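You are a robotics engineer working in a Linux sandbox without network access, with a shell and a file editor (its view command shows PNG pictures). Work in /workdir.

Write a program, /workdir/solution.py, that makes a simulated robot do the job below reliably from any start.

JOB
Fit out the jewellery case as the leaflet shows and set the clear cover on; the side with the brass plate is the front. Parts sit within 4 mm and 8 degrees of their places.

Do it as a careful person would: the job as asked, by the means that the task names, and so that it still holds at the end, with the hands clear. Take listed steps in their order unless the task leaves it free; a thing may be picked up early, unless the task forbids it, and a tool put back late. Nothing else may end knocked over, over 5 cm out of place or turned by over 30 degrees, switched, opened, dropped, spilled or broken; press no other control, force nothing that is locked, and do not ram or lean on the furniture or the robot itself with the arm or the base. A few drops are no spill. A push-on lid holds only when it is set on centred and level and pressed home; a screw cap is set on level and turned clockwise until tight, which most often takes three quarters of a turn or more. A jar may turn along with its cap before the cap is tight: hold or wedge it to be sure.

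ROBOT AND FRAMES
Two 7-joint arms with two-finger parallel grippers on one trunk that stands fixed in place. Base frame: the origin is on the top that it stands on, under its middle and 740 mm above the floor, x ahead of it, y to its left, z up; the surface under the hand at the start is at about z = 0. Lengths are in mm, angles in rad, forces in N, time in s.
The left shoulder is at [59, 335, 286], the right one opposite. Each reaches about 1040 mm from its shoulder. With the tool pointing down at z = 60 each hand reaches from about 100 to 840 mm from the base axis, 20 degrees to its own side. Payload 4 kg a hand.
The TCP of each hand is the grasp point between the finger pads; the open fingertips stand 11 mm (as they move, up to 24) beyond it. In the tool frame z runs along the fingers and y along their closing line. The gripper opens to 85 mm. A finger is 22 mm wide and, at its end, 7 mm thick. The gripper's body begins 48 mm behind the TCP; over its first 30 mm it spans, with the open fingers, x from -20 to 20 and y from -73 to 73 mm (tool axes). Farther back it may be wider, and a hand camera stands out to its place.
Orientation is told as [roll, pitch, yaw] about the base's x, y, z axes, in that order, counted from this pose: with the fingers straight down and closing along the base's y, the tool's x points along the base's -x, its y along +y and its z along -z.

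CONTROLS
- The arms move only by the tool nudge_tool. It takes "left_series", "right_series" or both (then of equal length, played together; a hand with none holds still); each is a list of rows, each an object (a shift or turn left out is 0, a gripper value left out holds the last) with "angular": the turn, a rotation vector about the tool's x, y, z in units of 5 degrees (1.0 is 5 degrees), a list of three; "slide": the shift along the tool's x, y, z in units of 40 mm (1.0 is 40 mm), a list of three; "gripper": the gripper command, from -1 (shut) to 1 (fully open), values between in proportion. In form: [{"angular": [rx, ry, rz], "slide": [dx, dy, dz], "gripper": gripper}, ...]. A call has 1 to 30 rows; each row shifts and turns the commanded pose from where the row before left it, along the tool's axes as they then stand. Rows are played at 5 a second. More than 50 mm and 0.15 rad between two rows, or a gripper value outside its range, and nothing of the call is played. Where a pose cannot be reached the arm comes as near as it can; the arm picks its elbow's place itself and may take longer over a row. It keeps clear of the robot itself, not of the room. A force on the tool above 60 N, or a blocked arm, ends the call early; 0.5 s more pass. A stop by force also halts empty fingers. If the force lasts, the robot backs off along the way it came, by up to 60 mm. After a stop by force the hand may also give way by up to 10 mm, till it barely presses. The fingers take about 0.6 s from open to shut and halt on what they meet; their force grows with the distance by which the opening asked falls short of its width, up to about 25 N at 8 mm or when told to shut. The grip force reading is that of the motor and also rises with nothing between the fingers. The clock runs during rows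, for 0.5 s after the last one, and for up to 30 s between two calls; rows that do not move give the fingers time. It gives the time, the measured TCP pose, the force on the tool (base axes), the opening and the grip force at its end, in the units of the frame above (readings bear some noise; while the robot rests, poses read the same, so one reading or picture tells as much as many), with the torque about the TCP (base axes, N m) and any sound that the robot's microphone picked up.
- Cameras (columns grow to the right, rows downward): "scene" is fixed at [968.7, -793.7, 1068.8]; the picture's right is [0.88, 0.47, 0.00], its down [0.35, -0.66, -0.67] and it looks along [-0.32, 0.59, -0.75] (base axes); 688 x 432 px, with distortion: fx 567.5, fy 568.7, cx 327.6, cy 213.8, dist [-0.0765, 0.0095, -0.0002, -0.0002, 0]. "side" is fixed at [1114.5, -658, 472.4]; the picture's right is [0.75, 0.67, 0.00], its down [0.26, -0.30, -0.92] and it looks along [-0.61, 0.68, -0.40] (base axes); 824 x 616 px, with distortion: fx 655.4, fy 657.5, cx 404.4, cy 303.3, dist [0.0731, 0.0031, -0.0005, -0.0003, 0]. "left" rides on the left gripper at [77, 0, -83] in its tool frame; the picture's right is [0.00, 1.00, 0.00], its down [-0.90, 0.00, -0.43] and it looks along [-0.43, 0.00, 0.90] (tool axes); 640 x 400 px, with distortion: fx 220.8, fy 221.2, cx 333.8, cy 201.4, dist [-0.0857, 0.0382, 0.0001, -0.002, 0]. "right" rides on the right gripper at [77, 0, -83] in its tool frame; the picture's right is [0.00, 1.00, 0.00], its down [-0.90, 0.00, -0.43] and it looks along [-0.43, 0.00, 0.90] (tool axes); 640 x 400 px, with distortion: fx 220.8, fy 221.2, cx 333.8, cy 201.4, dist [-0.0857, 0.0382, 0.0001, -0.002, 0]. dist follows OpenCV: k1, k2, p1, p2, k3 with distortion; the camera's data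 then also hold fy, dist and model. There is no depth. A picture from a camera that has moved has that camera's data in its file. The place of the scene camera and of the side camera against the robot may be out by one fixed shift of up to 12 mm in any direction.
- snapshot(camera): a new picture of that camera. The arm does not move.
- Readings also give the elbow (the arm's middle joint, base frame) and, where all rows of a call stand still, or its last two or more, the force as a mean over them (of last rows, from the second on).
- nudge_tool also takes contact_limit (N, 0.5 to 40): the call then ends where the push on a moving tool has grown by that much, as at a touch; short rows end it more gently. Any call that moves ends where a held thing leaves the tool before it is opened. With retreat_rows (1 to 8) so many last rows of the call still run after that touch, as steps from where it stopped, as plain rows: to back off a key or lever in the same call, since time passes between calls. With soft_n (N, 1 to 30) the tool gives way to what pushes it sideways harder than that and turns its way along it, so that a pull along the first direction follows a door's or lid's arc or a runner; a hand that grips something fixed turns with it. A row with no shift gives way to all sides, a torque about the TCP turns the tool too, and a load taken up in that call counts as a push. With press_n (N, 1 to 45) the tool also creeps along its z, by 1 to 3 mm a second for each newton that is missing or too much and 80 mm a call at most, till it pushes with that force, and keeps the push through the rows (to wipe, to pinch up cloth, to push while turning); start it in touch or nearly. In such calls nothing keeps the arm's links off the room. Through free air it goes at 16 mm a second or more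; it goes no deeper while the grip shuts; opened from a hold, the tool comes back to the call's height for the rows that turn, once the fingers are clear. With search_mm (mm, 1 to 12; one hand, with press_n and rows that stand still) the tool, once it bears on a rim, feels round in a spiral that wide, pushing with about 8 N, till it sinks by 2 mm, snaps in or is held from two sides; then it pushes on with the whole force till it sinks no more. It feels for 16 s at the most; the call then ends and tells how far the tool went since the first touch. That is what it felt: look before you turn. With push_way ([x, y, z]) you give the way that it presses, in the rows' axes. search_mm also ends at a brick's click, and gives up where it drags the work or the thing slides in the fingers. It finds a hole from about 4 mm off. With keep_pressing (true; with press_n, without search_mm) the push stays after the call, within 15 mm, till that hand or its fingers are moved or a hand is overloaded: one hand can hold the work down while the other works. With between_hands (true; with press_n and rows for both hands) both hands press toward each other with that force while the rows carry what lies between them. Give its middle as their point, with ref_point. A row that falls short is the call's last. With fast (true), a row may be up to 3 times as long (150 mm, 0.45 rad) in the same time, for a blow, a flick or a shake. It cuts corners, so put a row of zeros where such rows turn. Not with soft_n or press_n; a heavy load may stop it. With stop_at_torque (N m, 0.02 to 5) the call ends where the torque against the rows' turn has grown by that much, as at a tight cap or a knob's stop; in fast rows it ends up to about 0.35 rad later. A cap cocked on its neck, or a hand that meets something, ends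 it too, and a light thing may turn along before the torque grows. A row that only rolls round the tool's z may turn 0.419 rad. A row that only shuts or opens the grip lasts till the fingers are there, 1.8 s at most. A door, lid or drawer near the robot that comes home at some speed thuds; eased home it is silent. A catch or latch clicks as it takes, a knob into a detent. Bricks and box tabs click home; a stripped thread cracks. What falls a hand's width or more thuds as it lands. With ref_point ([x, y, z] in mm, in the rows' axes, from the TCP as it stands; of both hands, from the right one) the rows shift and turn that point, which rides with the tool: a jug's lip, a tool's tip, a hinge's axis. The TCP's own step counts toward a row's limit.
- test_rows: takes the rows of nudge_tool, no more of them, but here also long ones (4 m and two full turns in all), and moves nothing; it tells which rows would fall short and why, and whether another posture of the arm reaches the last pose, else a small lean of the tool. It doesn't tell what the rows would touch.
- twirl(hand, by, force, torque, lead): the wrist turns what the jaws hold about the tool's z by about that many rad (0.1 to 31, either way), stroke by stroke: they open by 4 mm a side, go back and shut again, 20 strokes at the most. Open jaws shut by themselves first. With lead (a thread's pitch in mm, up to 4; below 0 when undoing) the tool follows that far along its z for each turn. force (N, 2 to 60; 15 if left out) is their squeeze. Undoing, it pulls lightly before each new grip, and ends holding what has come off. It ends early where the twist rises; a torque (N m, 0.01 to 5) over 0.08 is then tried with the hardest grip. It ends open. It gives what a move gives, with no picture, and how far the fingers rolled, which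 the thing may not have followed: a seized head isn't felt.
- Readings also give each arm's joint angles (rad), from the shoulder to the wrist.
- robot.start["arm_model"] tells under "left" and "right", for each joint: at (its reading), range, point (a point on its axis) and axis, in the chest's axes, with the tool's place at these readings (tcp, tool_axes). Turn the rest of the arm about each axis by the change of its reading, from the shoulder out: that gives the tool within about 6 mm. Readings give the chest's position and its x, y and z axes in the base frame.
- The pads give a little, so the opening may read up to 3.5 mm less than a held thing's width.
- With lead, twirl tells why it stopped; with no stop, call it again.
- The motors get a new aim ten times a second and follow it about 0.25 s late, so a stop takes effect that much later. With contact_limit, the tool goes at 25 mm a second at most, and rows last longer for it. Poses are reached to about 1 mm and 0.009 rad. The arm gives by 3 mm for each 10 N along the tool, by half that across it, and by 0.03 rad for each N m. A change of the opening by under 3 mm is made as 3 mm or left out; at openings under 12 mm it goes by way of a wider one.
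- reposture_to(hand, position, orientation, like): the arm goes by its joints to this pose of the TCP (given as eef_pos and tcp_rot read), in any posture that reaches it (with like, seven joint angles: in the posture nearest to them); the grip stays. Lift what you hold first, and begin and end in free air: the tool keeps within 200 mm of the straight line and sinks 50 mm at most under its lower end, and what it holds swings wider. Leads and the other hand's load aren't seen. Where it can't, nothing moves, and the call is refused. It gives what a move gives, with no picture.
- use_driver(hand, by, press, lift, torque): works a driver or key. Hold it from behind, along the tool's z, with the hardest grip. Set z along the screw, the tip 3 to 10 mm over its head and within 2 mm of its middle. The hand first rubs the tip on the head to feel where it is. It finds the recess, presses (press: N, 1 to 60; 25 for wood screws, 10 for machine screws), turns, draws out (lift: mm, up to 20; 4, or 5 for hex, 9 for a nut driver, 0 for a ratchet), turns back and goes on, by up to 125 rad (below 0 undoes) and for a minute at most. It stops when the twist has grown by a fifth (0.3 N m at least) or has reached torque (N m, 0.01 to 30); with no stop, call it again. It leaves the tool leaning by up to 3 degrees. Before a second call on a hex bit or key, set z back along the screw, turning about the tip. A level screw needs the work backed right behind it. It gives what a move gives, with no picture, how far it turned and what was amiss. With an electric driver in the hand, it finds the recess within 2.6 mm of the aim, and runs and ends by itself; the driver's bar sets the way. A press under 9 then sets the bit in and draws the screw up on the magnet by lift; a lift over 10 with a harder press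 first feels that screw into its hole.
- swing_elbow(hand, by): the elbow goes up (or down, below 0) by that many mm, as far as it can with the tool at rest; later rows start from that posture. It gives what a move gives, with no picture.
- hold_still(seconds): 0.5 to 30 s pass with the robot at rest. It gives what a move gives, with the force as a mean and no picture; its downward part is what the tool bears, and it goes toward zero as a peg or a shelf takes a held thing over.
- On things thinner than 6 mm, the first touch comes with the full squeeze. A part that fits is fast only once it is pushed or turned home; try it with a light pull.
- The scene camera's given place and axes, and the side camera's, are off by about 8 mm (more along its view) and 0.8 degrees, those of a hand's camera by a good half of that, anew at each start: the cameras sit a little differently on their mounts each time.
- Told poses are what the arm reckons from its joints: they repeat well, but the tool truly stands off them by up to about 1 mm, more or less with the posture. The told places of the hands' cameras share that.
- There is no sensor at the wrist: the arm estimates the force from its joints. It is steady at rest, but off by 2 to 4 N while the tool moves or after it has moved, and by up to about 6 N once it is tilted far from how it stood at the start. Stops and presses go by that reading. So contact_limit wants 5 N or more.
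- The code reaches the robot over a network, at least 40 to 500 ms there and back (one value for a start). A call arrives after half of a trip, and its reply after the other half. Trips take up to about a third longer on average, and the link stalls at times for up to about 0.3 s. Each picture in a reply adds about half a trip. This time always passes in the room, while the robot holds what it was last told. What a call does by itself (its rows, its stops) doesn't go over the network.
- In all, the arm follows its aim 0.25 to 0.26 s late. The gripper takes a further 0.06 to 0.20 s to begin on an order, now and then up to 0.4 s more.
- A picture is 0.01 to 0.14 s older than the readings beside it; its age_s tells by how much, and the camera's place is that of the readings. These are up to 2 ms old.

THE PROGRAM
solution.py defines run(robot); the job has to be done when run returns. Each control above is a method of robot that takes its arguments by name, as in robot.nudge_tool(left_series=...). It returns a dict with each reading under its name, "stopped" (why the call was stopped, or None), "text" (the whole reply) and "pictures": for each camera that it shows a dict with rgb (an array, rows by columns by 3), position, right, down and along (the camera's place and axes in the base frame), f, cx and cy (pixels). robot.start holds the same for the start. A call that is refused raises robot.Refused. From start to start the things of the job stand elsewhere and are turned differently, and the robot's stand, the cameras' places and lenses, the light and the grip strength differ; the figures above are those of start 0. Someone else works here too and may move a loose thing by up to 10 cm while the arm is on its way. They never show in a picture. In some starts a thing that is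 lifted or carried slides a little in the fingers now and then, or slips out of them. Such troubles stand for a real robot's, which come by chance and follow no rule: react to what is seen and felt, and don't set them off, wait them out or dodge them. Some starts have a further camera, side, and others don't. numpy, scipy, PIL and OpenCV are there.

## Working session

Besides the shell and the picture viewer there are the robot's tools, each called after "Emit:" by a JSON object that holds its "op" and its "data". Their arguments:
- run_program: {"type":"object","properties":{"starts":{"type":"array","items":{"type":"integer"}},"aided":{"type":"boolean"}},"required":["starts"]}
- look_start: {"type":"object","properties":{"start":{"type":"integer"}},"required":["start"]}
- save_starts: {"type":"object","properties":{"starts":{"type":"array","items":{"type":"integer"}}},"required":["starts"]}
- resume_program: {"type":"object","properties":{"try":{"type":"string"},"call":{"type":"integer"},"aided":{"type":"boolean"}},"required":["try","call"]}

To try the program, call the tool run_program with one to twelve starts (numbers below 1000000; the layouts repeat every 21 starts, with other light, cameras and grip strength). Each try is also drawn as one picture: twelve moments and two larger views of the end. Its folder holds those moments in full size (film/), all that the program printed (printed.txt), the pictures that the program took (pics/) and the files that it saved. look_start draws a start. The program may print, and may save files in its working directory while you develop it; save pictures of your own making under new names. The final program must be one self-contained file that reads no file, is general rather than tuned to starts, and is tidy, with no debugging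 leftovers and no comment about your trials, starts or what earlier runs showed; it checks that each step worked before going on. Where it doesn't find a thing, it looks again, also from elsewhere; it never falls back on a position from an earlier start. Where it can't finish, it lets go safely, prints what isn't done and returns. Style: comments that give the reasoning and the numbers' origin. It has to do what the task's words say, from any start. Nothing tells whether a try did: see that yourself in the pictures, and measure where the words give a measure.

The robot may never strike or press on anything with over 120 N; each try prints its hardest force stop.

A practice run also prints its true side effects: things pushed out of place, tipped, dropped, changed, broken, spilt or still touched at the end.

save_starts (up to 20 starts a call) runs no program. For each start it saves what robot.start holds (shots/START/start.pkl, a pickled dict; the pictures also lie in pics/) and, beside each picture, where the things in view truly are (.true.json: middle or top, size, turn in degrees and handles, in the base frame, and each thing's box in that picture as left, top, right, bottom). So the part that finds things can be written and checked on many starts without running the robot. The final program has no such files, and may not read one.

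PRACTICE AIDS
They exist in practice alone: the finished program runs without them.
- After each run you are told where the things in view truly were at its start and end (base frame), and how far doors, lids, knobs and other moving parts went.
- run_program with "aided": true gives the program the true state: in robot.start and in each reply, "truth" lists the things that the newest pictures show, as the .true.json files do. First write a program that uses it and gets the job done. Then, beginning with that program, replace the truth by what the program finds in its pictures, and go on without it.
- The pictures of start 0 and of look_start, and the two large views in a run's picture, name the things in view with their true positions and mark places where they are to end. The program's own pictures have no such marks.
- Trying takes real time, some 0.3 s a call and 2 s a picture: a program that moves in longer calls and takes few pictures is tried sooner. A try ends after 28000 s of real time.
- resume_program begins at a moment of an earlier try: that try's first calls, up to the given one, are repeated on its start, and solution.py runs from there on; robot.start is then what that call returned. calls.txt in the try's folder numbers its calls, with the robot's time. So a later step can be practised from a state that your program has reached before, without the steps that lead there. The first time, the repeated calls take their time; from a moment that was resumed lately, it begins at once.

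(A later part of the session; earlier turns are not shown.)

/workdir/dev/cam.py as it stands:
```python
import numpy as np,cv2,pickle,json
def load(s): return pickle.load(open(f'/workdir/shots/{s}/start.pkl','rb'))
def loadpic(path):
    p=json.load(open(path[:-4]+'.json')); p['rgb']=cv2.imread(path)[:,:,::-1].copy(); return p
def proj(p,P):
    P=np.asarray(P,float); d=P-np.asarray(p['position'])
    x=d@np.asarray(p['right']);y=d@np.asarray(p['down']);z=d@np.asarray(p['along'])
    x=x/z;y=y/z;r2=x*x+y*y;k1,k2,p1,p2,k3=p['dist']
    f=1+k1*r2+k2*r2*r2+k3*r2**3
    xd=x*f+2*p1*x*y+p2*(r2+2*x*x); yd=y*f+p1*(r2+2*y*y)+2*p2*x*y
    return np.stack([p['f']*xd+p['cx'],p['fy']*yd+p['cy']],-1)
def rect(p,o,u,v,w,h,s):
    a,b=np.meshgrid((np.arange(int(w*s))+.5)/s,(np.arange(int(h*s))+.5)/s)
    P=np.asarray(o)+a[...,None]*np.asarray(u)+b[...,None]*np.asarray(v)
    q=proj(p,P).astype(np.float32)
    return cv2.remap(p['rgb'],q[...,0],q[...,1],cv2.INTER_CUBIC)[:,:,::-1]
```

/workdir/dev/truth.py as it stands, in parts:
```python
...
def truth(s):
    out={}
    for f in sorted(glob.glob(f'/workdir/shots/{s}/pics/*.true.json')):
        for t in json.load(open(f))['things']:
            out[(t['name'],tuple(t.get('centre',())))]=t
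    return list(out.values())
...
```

Emit:
{"op": "run_program", "data": {"starts": [42,47,49,54,57,58], "aided": true}}

```text
start 42: the program ran to its end; ended at 111 s after 75 calls; force stops 0; side effects: none; picture: runs/008_start42/film.png
truly, at the start (base frame, mm): jewellery case middle [520.0, -14.0, 19.0], turned -176.0 degrees; long divider middle [345.0, 265.0, 18.0], turned 90.0 degrees; short divider middle [495.0, 180.0, 18.0], turned -180.0 degrees; short divider middle [495.0, 230.0, 18.0], turned -180.0 degrees; short divider middle [495.0, 280.0, 18.0], turned -180.0 degrees; ring roll middle [600.0, -367.0, 25.0], turned -66.0 degrees; ring roll middle [597.0, -275.0, 25.0], turned -82.0 degrees; ring roll middle [533.0, -155.0, 25.0], turned 93.0 degrees; ring roll middle [583.0, -188.0, 25.0], turned 174.0 degrees; watch pillow middle [610.0, 318.0, 23.0], turned -178.0 degrees; watch pillow middle [450.0, 350.0, 25.0], turned 90.0 degrees; ring cone middle [509.0, -274.0, 30.0], turned 174.0 degrees; case cover middle [396.0, -263.0, 47.0], turned 84.0 degrees; cover board middle [464.0, -269.0, 3.0], turned 84.0 degrees; divider rack middle [450.0, 265.0, 8.0], turned 90.0 degrees; case leaflet middle [179.0, -61.0, 133.0], turned 89.0 degrees
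truly, at the end (base frame, mm): jewellery case middle [520.0, -14.0, 19.0], turned -176.0 degrees; long divider middle [345.0, 265.0, 18.0], turned 90.0 degrees; short divider middle [495.0, 180.0, 18.0], turned -180.0 degrees; short divider middle [495.0, 230.0, 18.0], turned -180.0 degrees; short divider middle [495.0, 280.0, 18.0], turned -180.0 degrees; ring roll middle [600.0, -367.0, 25.0], turned -66.0 degrees; ring roll middle [597.0, -275.0, 25.0], turned -82.0 degrees; ring roll middle [533.0, -155.0, 25.0], turned 93.0 degrees; ring roll middle [583.0, -188.0, 25.0], turned 174.0 degrees; watch pillow middle [610.0, 318.0, 23.0], turned -178.0 degrees; watch pillow middle [450.0, 350.0, 25.0], turned 90.0 degrees; ring cone middle [509.0, -274.0, 30.0], turned 174.0 degrees; case cover middle [396.0, -263.0, 47.0], turned 84.0 degrees; cover board middle [464.0, -269.0, 3.0], turned 84.0 degrees; divider rack middle [450.0, 265.0, 8.0], turned 90.0 degrees; blue jeans middle [269.0, 515.0, 40.0], its own corners (two of the hem, then the upper outer ends) [[400.0, 538.0, 45.0], [294.0, 614.0, 29.0], [190.0, 614.0, 6.0], [243.0, 516.0, 10.0]], the middle of its top edge [185.0, 529.0, 5.0], 22% lying open

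start 47: the program ran to its end; ended at 102 s after 75 calls; force stops 0; side effects: none; picture: runs/008_start47/film.png
truly, at the start (base frame, mm): jewellery case middle [556.0, 192.0, 19.0], turned 96.0 degrees; long divider middle [445.0, 465.0, 18.0], turned 90.0 degrees; short divider middle [595.0, 380.0, 18.0], turned 180.0 degrees; short divider middle [595.0, 430.0, 18.0], turned 180.0 degrees; short divider middle [595.0, 480.0, 18.0], turned 180.0 degrees; ring roll middle [634.0, -195.0, 25.0], turned 126.0 degrees; ring roll middle [708.0, -200.0, 23.0], turned 37.0 degrees; ring roll middle [668.0, -31.0, 25.0], turned -175.0 degrees; ring roll middle [596.0, -22.0, 25.0], turned 4.0 degrees; watch pillow middle [677.0, 553.0, 25.0], turned -46.0 degrees; watch pillow middle [529.0, 554.0, 25.0], turned -43.0 degrees; ring cone middle [595.0, -85.0, 30.0], turned 180.0 degrees; case cover middle [482.0, -85.0, 47.0], turned 90.0 degrees; divider rack middle [550.0, 465.0, 8.0], turned 90.0 degrees; case leaflet middle [280.0, 228.0, 133.0], turned 91.0 degrees; cover board middle [550.0, -85.0, 3.0], turned 90.0 degrees
truly, at the end (base frame, mm): jewellery case middle [556.0, 192.0, 19.0], turned 96.0 degrees; long divider middle [445.0, 465.0, 18.0], turned 90.0 degrees; short divider middle [595.0, 380.0, 18.0], turned 180.0 degrees; short divider middle [595.0, 430.0, 18.0], turned 180.0 degrees; short divider middle [595.0, 480.0, 18.0], turned 180.0 degrees; ring roll middle [634.0, -195.0, 25.0], turned 126.0 degrees; ring roll middle [708.0, -200.0, 23.0], turned 37.0 degrees; ring roll middle [668.0, -31.0, 25.0], turned -175.0 degrees; ring roll middle [596.0, -22.0, 25.0], turned 4.0 degrees; watch pillow middle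 [677.0, 553.0, 25.0], turned -46.0 degrees; watch pillow middle [529.0, 554.0, 25.0], turned -43.0 degrees; ring cone middle [595.0, -85.0, 30.0], turned 180.0 degrees; case cover middle [482.0, -85.0, 47.0], turned 90.0 degrees; purple t-shirt middle [375.0, -344.0, 40.0], its own corners (two of the hem, then the upper outer ends) [[379.0, -264.0, 6.0], [398.0, -339.0, 5.0], [277.0, -360.0, 5.0], [448.0, -284.0, 7.0]], the middle of its top edge [323.0, -434.0, 5.0], 17% lying open; divider rack middle [550.0, 465.0, 8.0], turned 90.0 degrees; returns basket middle [365.0, -335.0, 43.0], turned 180.0 degrees

start 49: the program ran to its end; ended at 102 s after 76 calls; force stops 0; side effects: none; picture: runs/008_start49/film.png
truly, at the start (base frame, mm): jewellery case middle [583.0, 185.0, 19.0], turned -89.0 degrees; long divider middle [445.0, 465.0, 18.0], turned 90.0 degrees; short divider middle [595.0, 380.0, 18.0], turned 180.0 degrees; short divider middle [595.0, 430.0, 18.0], turned 180.0 degrees; short divider middle [595.0, 480.0, 18.0], turned 180.0 degrees; ring roll middle [606.0, -180.0, 25.0], turned 6.0 degrees; ring roll middle [743.0, -189.0, 15.0], turned -99.0 degrees; ring roll middle [593.0, 8.0, 25.0], turned 87.0 degrees; ring roll middle [675.0, -35.0, 25.0], turned 106.0 degrees; watch pillow middle [683.0, 562.0, 25.0], turned 100.0 degrees; watch pillow middle [550.0, 550.0, 25.0], turned 90.0 degrees; ring cone middle [595.0, -85.0, 30.0], turned 180.0 degrees; case cover middle [482.0, -85.0, 47.0], turned 90.0 degrees; divider rack middle [550.0, 465.0, 8.0], turned 90.0 degrees; cover board middle [550.0, -85.0, 3.0], turned 90.0 degrees; case leaflet middle [286.0, 221.0, 133.0], turned 90.0 degrees
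truly, at the end (base frame, mm): jewellery case middle [583.0, 185.0, 19.0], turned -89.0 degrees; long divider middle [445.0, 465.0, 18.0], turned 90.0 degrees; short divider middle [595.0, 380.0, 18.0], turned 180.0 degrees; short divider middle [595.0, 430.0, 18.0], turned 180.0 degrees; short divider middle [595.0, 480.0, 18.0], turned 180.0 degrees; ring roll middle [606.0, -180.0, 25.0], turned 6.0 degrees; ring roll middle [743.0, -189.0, 15.0], turned -99.0 degrees; ring roll middle [593.0, 8.0, 25.0], turned 87.0 degrees; ring roll middle [675.0, -35.0, 25.0], turned 106.0 degrees; watch pillow middle [683.0, 562.0, 25.0], turned 100.0 degrees; watch pillow middle [550.0, 550.0, 25.0], turned 90.0 degrees; ring cone middle [595.0, -85.0, 30.0], turned 180.0 degrees; case cover middle [482.0, -85.0, 47.0], turned 90.0 degrees; purple t-shirt middle [375.0, -344.0, 40.0], its own corners (two of the hem, then the upper outer ends) [[379.0, -264.0, 6.0], [398.0, -339.0, 5.0], [277.0, -360.0, 5.0], [448.0, -284.0, 7.0]], the middle of its top edge [323.0, -434.0, 5.0], 17% lying open; divider rack middle [550.0, 465.0, 8.0], turned 90.0 degrees; returns basket middle [365.0, -335.0, 43.0], turned 180.0 degrees

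start 54: the program ran to its end; ended at 104 s after 75 calls; force stops 0; side effects: none; picture: runs/008_start54/film.png
truly, at the start (base frame, mm): jewellery case middle [533.0, 205.0, 19.0], turned 13.0 degrees; long divider middle [443.0, 456.0, 18.0], turned 90.0 degrees; short divider middle [593.0, 371.0, 18.0], turned 180.0 degrees; short divider middle [593.0, 421.0, 18.0], turned 180.0 degrees; short divider middle [593.0, 471.0, 18.0], turned 180.0 degrees; ring roll middle [660.0, -178.0, 25.0], turned 90.0 degrees; ring roll middle [660.0, -116.0, 25.0], turned 180.0 degrees; ring roll middle [599.0, 15.0, 25.0], turned 132.0 degrees; ring roll middle [742.0, 13.0, 15.0], turned -90.0 degrees; watch pillow middle [693.0, 548.0, 25.0], turned -156.0 degrees; watch pillow middle [561.0, 553.0, 25.0], turned -124.0 degrees; ring cone middle [595.0, -85.0, 30.0], turned 180.0 degrees; case cover middle [482.0, -85.0, 47.0], turned 90.0 degrees; divider rack middle [548.0, 456.0, 8.0], turned 90.0 degrees; purple t-shirt middle [375.0, -344.0, 40.0], its own corners (two of the hem, then the upper outer ends) [[379.0, -264.0, 6.0], [398.0, -339.0, 5.0], [277.0, -360.0, 5.0], [448.0, -284.0, 7.0]], the middle of its top edge [323.0, -434.0, 5.0], 17% lying open; returns basket middle [365.0, -335.0, 43.0], turned 180.0 degrees
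truly, at the end (base frame, mm): jewellery case middle [533.0, 205.0, 19.0], turned 13.0 degrees; long divider middle [443.0, 456.0, 18.0], turned 90.0 degrees; short divider middle [593.0, 371.0, 18.0], turned 180.0 degrees; short divider middle [593.0, 421.0, 18.0], turned 180.0 degrees; short divider middle [593.0, 471.0, 18.0], turned 180.0 degrees; ring roll middle [660.0, -178.0, 25.0], turned 90.0 degrees; ring roll middle [660.0, -116.0, 25.0], turned 180.0 degrees; ring roll middle [599.0, 15.0, 25.0], turned 132.0 degrees; ring roll middle [742.0, 13.0, 15.0], turned -90.0 degrees; watch pillow middle [693.0, 548.0, 25.0], turned -156.0 degrees; watch pillow middle [561.0, 553.0, 25.0], turned -124.0 degrees; ring cone middle [595.0, -85.0, 30.0], turned 180.0 degrees; case cover middle [482.0, -85.0, 47.0], turned 90.0 degrees; purple t-shirt middle [375.0, -344.0, 40.0], its own corners (two of the hem, then the upper outer ends) [[379.0, -264.0, 6.0], [398.0, -339.0, 5.0], [277.0, -360.0, 5.0], [448.0, -284.0, 7.0]], the middle of its top edge [323.0, -434.0, 5.0], 17% lying open; divider rack middle [548.0, 456.0, 8.0], turned 90.0 degrees; returns basket middle [365.0, -335.0, 43.0], turned 180.0 degrees

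start 57: the program ran to its end; ended at 102 s after 75 calls; force stops 0; side effects: none; picture: runs/008_start57/film.png
truly, at the start (base frame, mm): jewellery case middle [585.0, 198.0, 19.0], turned 163.0 degrees; long divider middle [445.0, 465.0, 18.0], turned 90.0 degrees; short divider middle [595.0, 380.0, 18.0], turned 180.0 degrees; short divider middle [595.0, 430.0, 18.0], turned 180.0 degrees; short divider middle [595.0, 480.0, 18.0], turned 180.0 degrees; ring roll middle [611.0, -177.0, 25.0], turned -62.0 degrees; ring roll middle [660.0, -116.0, 25.0], turned 180.0 degrees; ring roll middle [660.0, -54.0, 25.0], turned 90.0 degrees; ring roll middle [661.0, 50.0, 23.0], turned -74.0 degrees; watch pillow middle [626.0, 540.0, 25.0], turned -124.0 degrees; watch pillow middle [519.0, 540.0, 25.0], turned 143.0 degrees; ring cone middle [679.0, -197.0, 30.0], turned -22.0 degrees; case cover middle [482.0, -85.0, 47.0], turned 90.0 degrees; divider rack middle [550.0, 465.0, 8.0], turned 90.0 degrees; cover board middle [550.0, -85.0, 3.0], turned 90.0 degrees; case leaflet middle [275.0, 238.0, 133.0], turned 92.0 degrees
truly, at the end (base frame, mm): jewellery case middle [585.0, 198.0, 19.0], turned 163.0 degrees; long divider middle [445.0, 465.0, 18.0], turned 90.0 degrees; short divider middle [595.0, 380.0, 18.0], turned 180.0 degrees; short divider middle [595.0, 430.0, 18.0], turned 180.0 degrees; short divider middle [595.0, 480.0, 18.0], turned 180.0 degrees; ring roll middle [611.0, -177.0, 25.0], turned -62.0 degrees; ring roll middle [660.0, -116.0, 25.0], turned 180.0 degrees; ring roll middle [660.0, -54.0, 25.0], turned 90.0 degrees; ring roll middle [661.0, 50.0, 23.0], turned -74.0 degrees; watch pillow middle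 [626.0, 540.0, 25.0], turned -124.0 degrees; watch pillow middle [519.0, 540.0, 25.0], turned 143.0 degrees; ring cone middle [679.0, -197.0, 30.0], turned -22.0 degrees; case cover middle [482.0, -85.0, 47.0], turned 90.0 degrees; purple t-shirt middle [375.0, -344.0, 40.0], its own corners (two of the hem, then the upper outer ends) [[379.0, -264.0, 6.0], [398.0, -339.0, 5.0], [277.0, -360.0, 5.0], [448.0, -284.0, 7.0]], the middle of its top edge [323.0, -434.0, 5.0], 17% lying open; divider rack middle [550.0, 465.0, 8.0], turned 90.0 degrees; returns basket middle [365.0, -335.0, 43.0], turned 180.0 degrees

start 58: the program ran to its end; ended at 104 s after 75 calls; force stops 0; side effects: none; picture: runs/008_start58/film.png
truly, at the start (base frame, mm): jewellery case middle [519.0, -24.0, 19.0], turned -171.0 degrees; long divider middle [445.0, 265.0, 18.0], turned 90.0 degrees; short divider middle [595.0, 180.0, 18.0], turned 180.0 degrees; short divider middle [595.0, 230.0, 18.0], turned 180.0 degrees; short divider middle [595.0, 280.0, 18.0], turned 180.0 degrees; ring roll middle [615.0, -395.0, 25.0], turned -39.0 degrees; ring roll middle [675.0, -298.0, 25.0], turned 99.0 degrees; ring roll middle [697.0, -240.0, 25.0], turned 9.0 degrees; ring roll middle [660.0, -192.0, 25.0], turned -180.0 degrees; watch pillow middle [617.0, 330.0, 25.0], turned -1.0 degrees; watch pillow middle [550.0, 350.0, 25.0], turned 90.0 degrees; ring cone middle [595.0, -285.0, 30.0], turned -180.0 degrees; case cover middle [482.0, -285.0, 47.0], turned 90.0 degrees; case leaflet middle [272.0, -88.0, 133.0], turned 92.0 degrees; cover board middle [550.0, -285.0, 3.0], turned 90.0 degrees; divider rack middle [550.0, 265.0, 8.0], turned 90.0 degrees
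truly, at the end (base frame, mm): jewellery case middle [519.0, -24.0, 19.0], turned -171.0 degrees; long divider middle [445.0, 265.0, 18.0], turned 90.0 degrees; short divider middle [595.0, 180.0, 18.0], turned 180.0 degrees; short divider middle [595.0, 230.0, 18.0], turned 180.0 degrees; short divider middle [595.0, 280.0, 18.0], turned 180.0 degrees; ring roll middle [615.0, -395.0, 25.0], turned -39.0 degrees; ring roll middle [675.0, -298.0, 25.0], turned 99.0 degrees; ring roll middle [697.0, -240.0, 25.0], turned 9.0 degrees; ring roll middle [660.0, -192.0, 25.0], turned -180.0 degrees; watch pillow middle [617.0, 330.0, 25.0], turned -1.0 degrees; watch pillow middle [550.0, 350.0, 25.0], turned 90.0 degrees; ring cone middle [595.0, -285.0, 30.0], turned -180.0 degrees; case cover middle [482.0, -285.0, 47.0], turned 90.0 degrees; blue jeans middle [369.0, 515.0, 40.0], its own corners (two of the hem, then the upper outer ends) [[500.0, 538.0, 45.0], [394.0, 614.0, 29.0], [290.0, 614.0, 6.0], [343.0, 516.0, 10.0]], the middle of its top edge [285.0, 529.0, 5.0], 22% lying open; cover board middle [550.0, -285.0, 3.0], turned 90.0 degrees; orders basket middle [365.0, 515.0, 43.0], turned -180.0 degrees
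```

```bash
cd /workdir/dev; cat > t6.py <<'E'
import pickle,numpy as np
np.set_printoptions(suppress=True,linewidth=200,precision=2)
from scipy.spatial.transform import Rotation as Ro
for r in ('007_start3','008_start42','008_start57'):
    d=pickle.load(open(f'../runs/{r}/data.pkl','rb'))
    for h in ('left','right'):
        A=[];B=[]
        for p in d['pics']:
            if p['hand']!=h: continue
            T=p['tool'];A.append(T[:3,:3].T@(p['position']-T[:3,3]));B.append(Ro.from_matrix(T[:3,:3].T@np.stack([p['right'],p['down'],p['along']],1)).as_euler('zyx',degrees=True))
        print(r,h,np.mean(A,0),np.std(A,0),np.mean(B,0),np.std(B,0))
        if r=='007_start3' and h=='left': print(np.array(A).T)
E
python3 t6.py
```

```text
007_start3 left [ 77.29   0.33 -83.95] [0.47 0.31 0.29] [ 89.99 -25.45  -0.05] [0.1  0.07 0.08]
[[ 77.65  77.36  77.8   77.15  77.29  77.49  76.92  76.53  77.05  77.7   76.36  77.43  77.32  78.27  76.95]
 [  0.16   0.66   0.48  -0.51   0.61   0.65   0.59   0.32   0.12   0.02   0.43   0.32   0.54   0.01   0.48]
 [-84.03 -83.81 -84.24 -83.93 -84.45 -83.5  -83.7  -83.95 -83.93 -83.8  -84.21 -83.76 -83.89 -83.54 -84.53]]
007_start3 right [ 76.44  -0.44 -82.83] [0.27 0.46 0.39] [ 90.   -25.45  -0.01] [0.09 0.1  0.09]
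008_start42 left [ 77.19   0.02 -84.33] [0.37 0.58 0.25] [ 90.1  -25.52   0.09] [0.11 0.1  0.14]
008_start42 right [ 76.57  -0.5  -82.75] [0.6  0.6  0.33] [ 90.04 -25.45   0.09] [0.11 0.13 0.1 ]
008_start57 left [ 76.81  -0.31 -84.04] [0.45 0.41 0.39] [ 90.03 -25.48  -0.02] [0.07 0.08 0.11]
008_start57 right [ 76.9    0.58 -82.75] [0.48 0.54 0.24] [ 90.01 -25.46  -0.06] [0.06 0.07 0.07]
```

```bash
cd /workdir/dev; cat > t7.py <<'E'
from cam import *;from truth import truth
np.set_printoptions(suppress=True,linewidth=200,precision=2)
res={}
for s in range(40):
    d=load(s);tr=truth(s);g=lambda n:[t for t in tr if t['name']==n]
    for h in ('left','right'):
        p=d['pictures'][h];im=cv2.GaussianBlur(p['rgb'].astype(np.float32),(0,0),1)
        def col(P):
            P=np.array(P,float);q=proj(p,P);dd=(P-p['position']);c=dd@p['along']/np.linalg.norm(dd)
            if not(5<q[0]<635 and 5<q[1]<225 and c>.55): return None
            return np.log(im[int(q[1]),int(q[0])]+2)
        X,Y=np.meshgrid(np.arange(330,640,8),np.arange(-450,600,8));P=np.stack([X,Y,0*X],-1).reshape(-1,3)
        C=np.array([c for c in map(col,P) if c is not None]);w=C[:,0]-C[:,2];k=(w>.2)&(C[:,1]-C[:,2]>.1)&(C[:,1]>np.percentile(C[:,1],55));tab=np.median(C[k],0)
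        f=lambda c:[c[0]-c[1],c[2]-c[1],c[1]]
        res.setdefault('table',[]).append(f(tab))
        for n,dz in (('ring roll',5),('watch pillow',10),('jewellery case',-7),('ring cone',-18)):
            for t in g(n):
                c=np.array(t['centre'])+[0,0,dz]
                if n=='ring cone': a=np.radians(t['yaw']);c=c+np.array([-np.sin(a),np.cos(a),0])*20*np.sign((p['position']-c)@[-np.sin(a),np.cos(a),0])
                c=col(c)
                if c is not None: res.setdefault(n,[]).append(f(c-tab))
        for t in g('divider rack'):
            c=col(np.array(t['centre'])+[-60,-40,-2])
            if c is not None: res.setdefault('board',[]).append(f(c-tab))
for k,v in res.items(): print(k,len(v));print(np.percentile(v,[0,5,50,95,100],axis=0).T)
E
python3 t7.py
```

```text
table 80
[[ 0.06  0.1   0.15  0.2   0.26]
 [-0.4  -0.36 -0.3  -0.24 -0.22]
 [ 4.79  4.86  5.04  5.26  5.38]]
ring roll 85
[[-0.9  -0.84 -0.76 -0.57 -0.48]
 [ 0.18  0.19  0.23  0.26  0.27]
 [-0.94 -0.74 -0.28 -0.09 -0.02]]
watch pillow 62
[[ 0.11  0.14  0.18  0.21  0.27]
 [ 0.31  0.32  0.37  0.4   0.41]
 [-0.78 -0.23 -0.03  0.07  0.09]]
jewellery case 68
[[ 0.22  0.25  0.33  0.41  0.46]
 [ 0.35  0.37  0.42  0.46  0.5 ]
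 [-1.16 -1.09 -0.94 -0.8  -0.77]]
board 68
[[-0.22 -0.2  -0.18 -0.16 -0.12]
 [ 0.25  0.27  0.31  0.34  0.36]
 [-0.97 -0.81 -0.57 -0.31 -0.26]]
ring cone 57
[[-0.84 -0.15 -0.12 -0.08 -0.03]
 [ 0.04  0.15  0.2   0.23  0.27]
 [-0.84 -0.5   0.14  0.26  0.31]]
```

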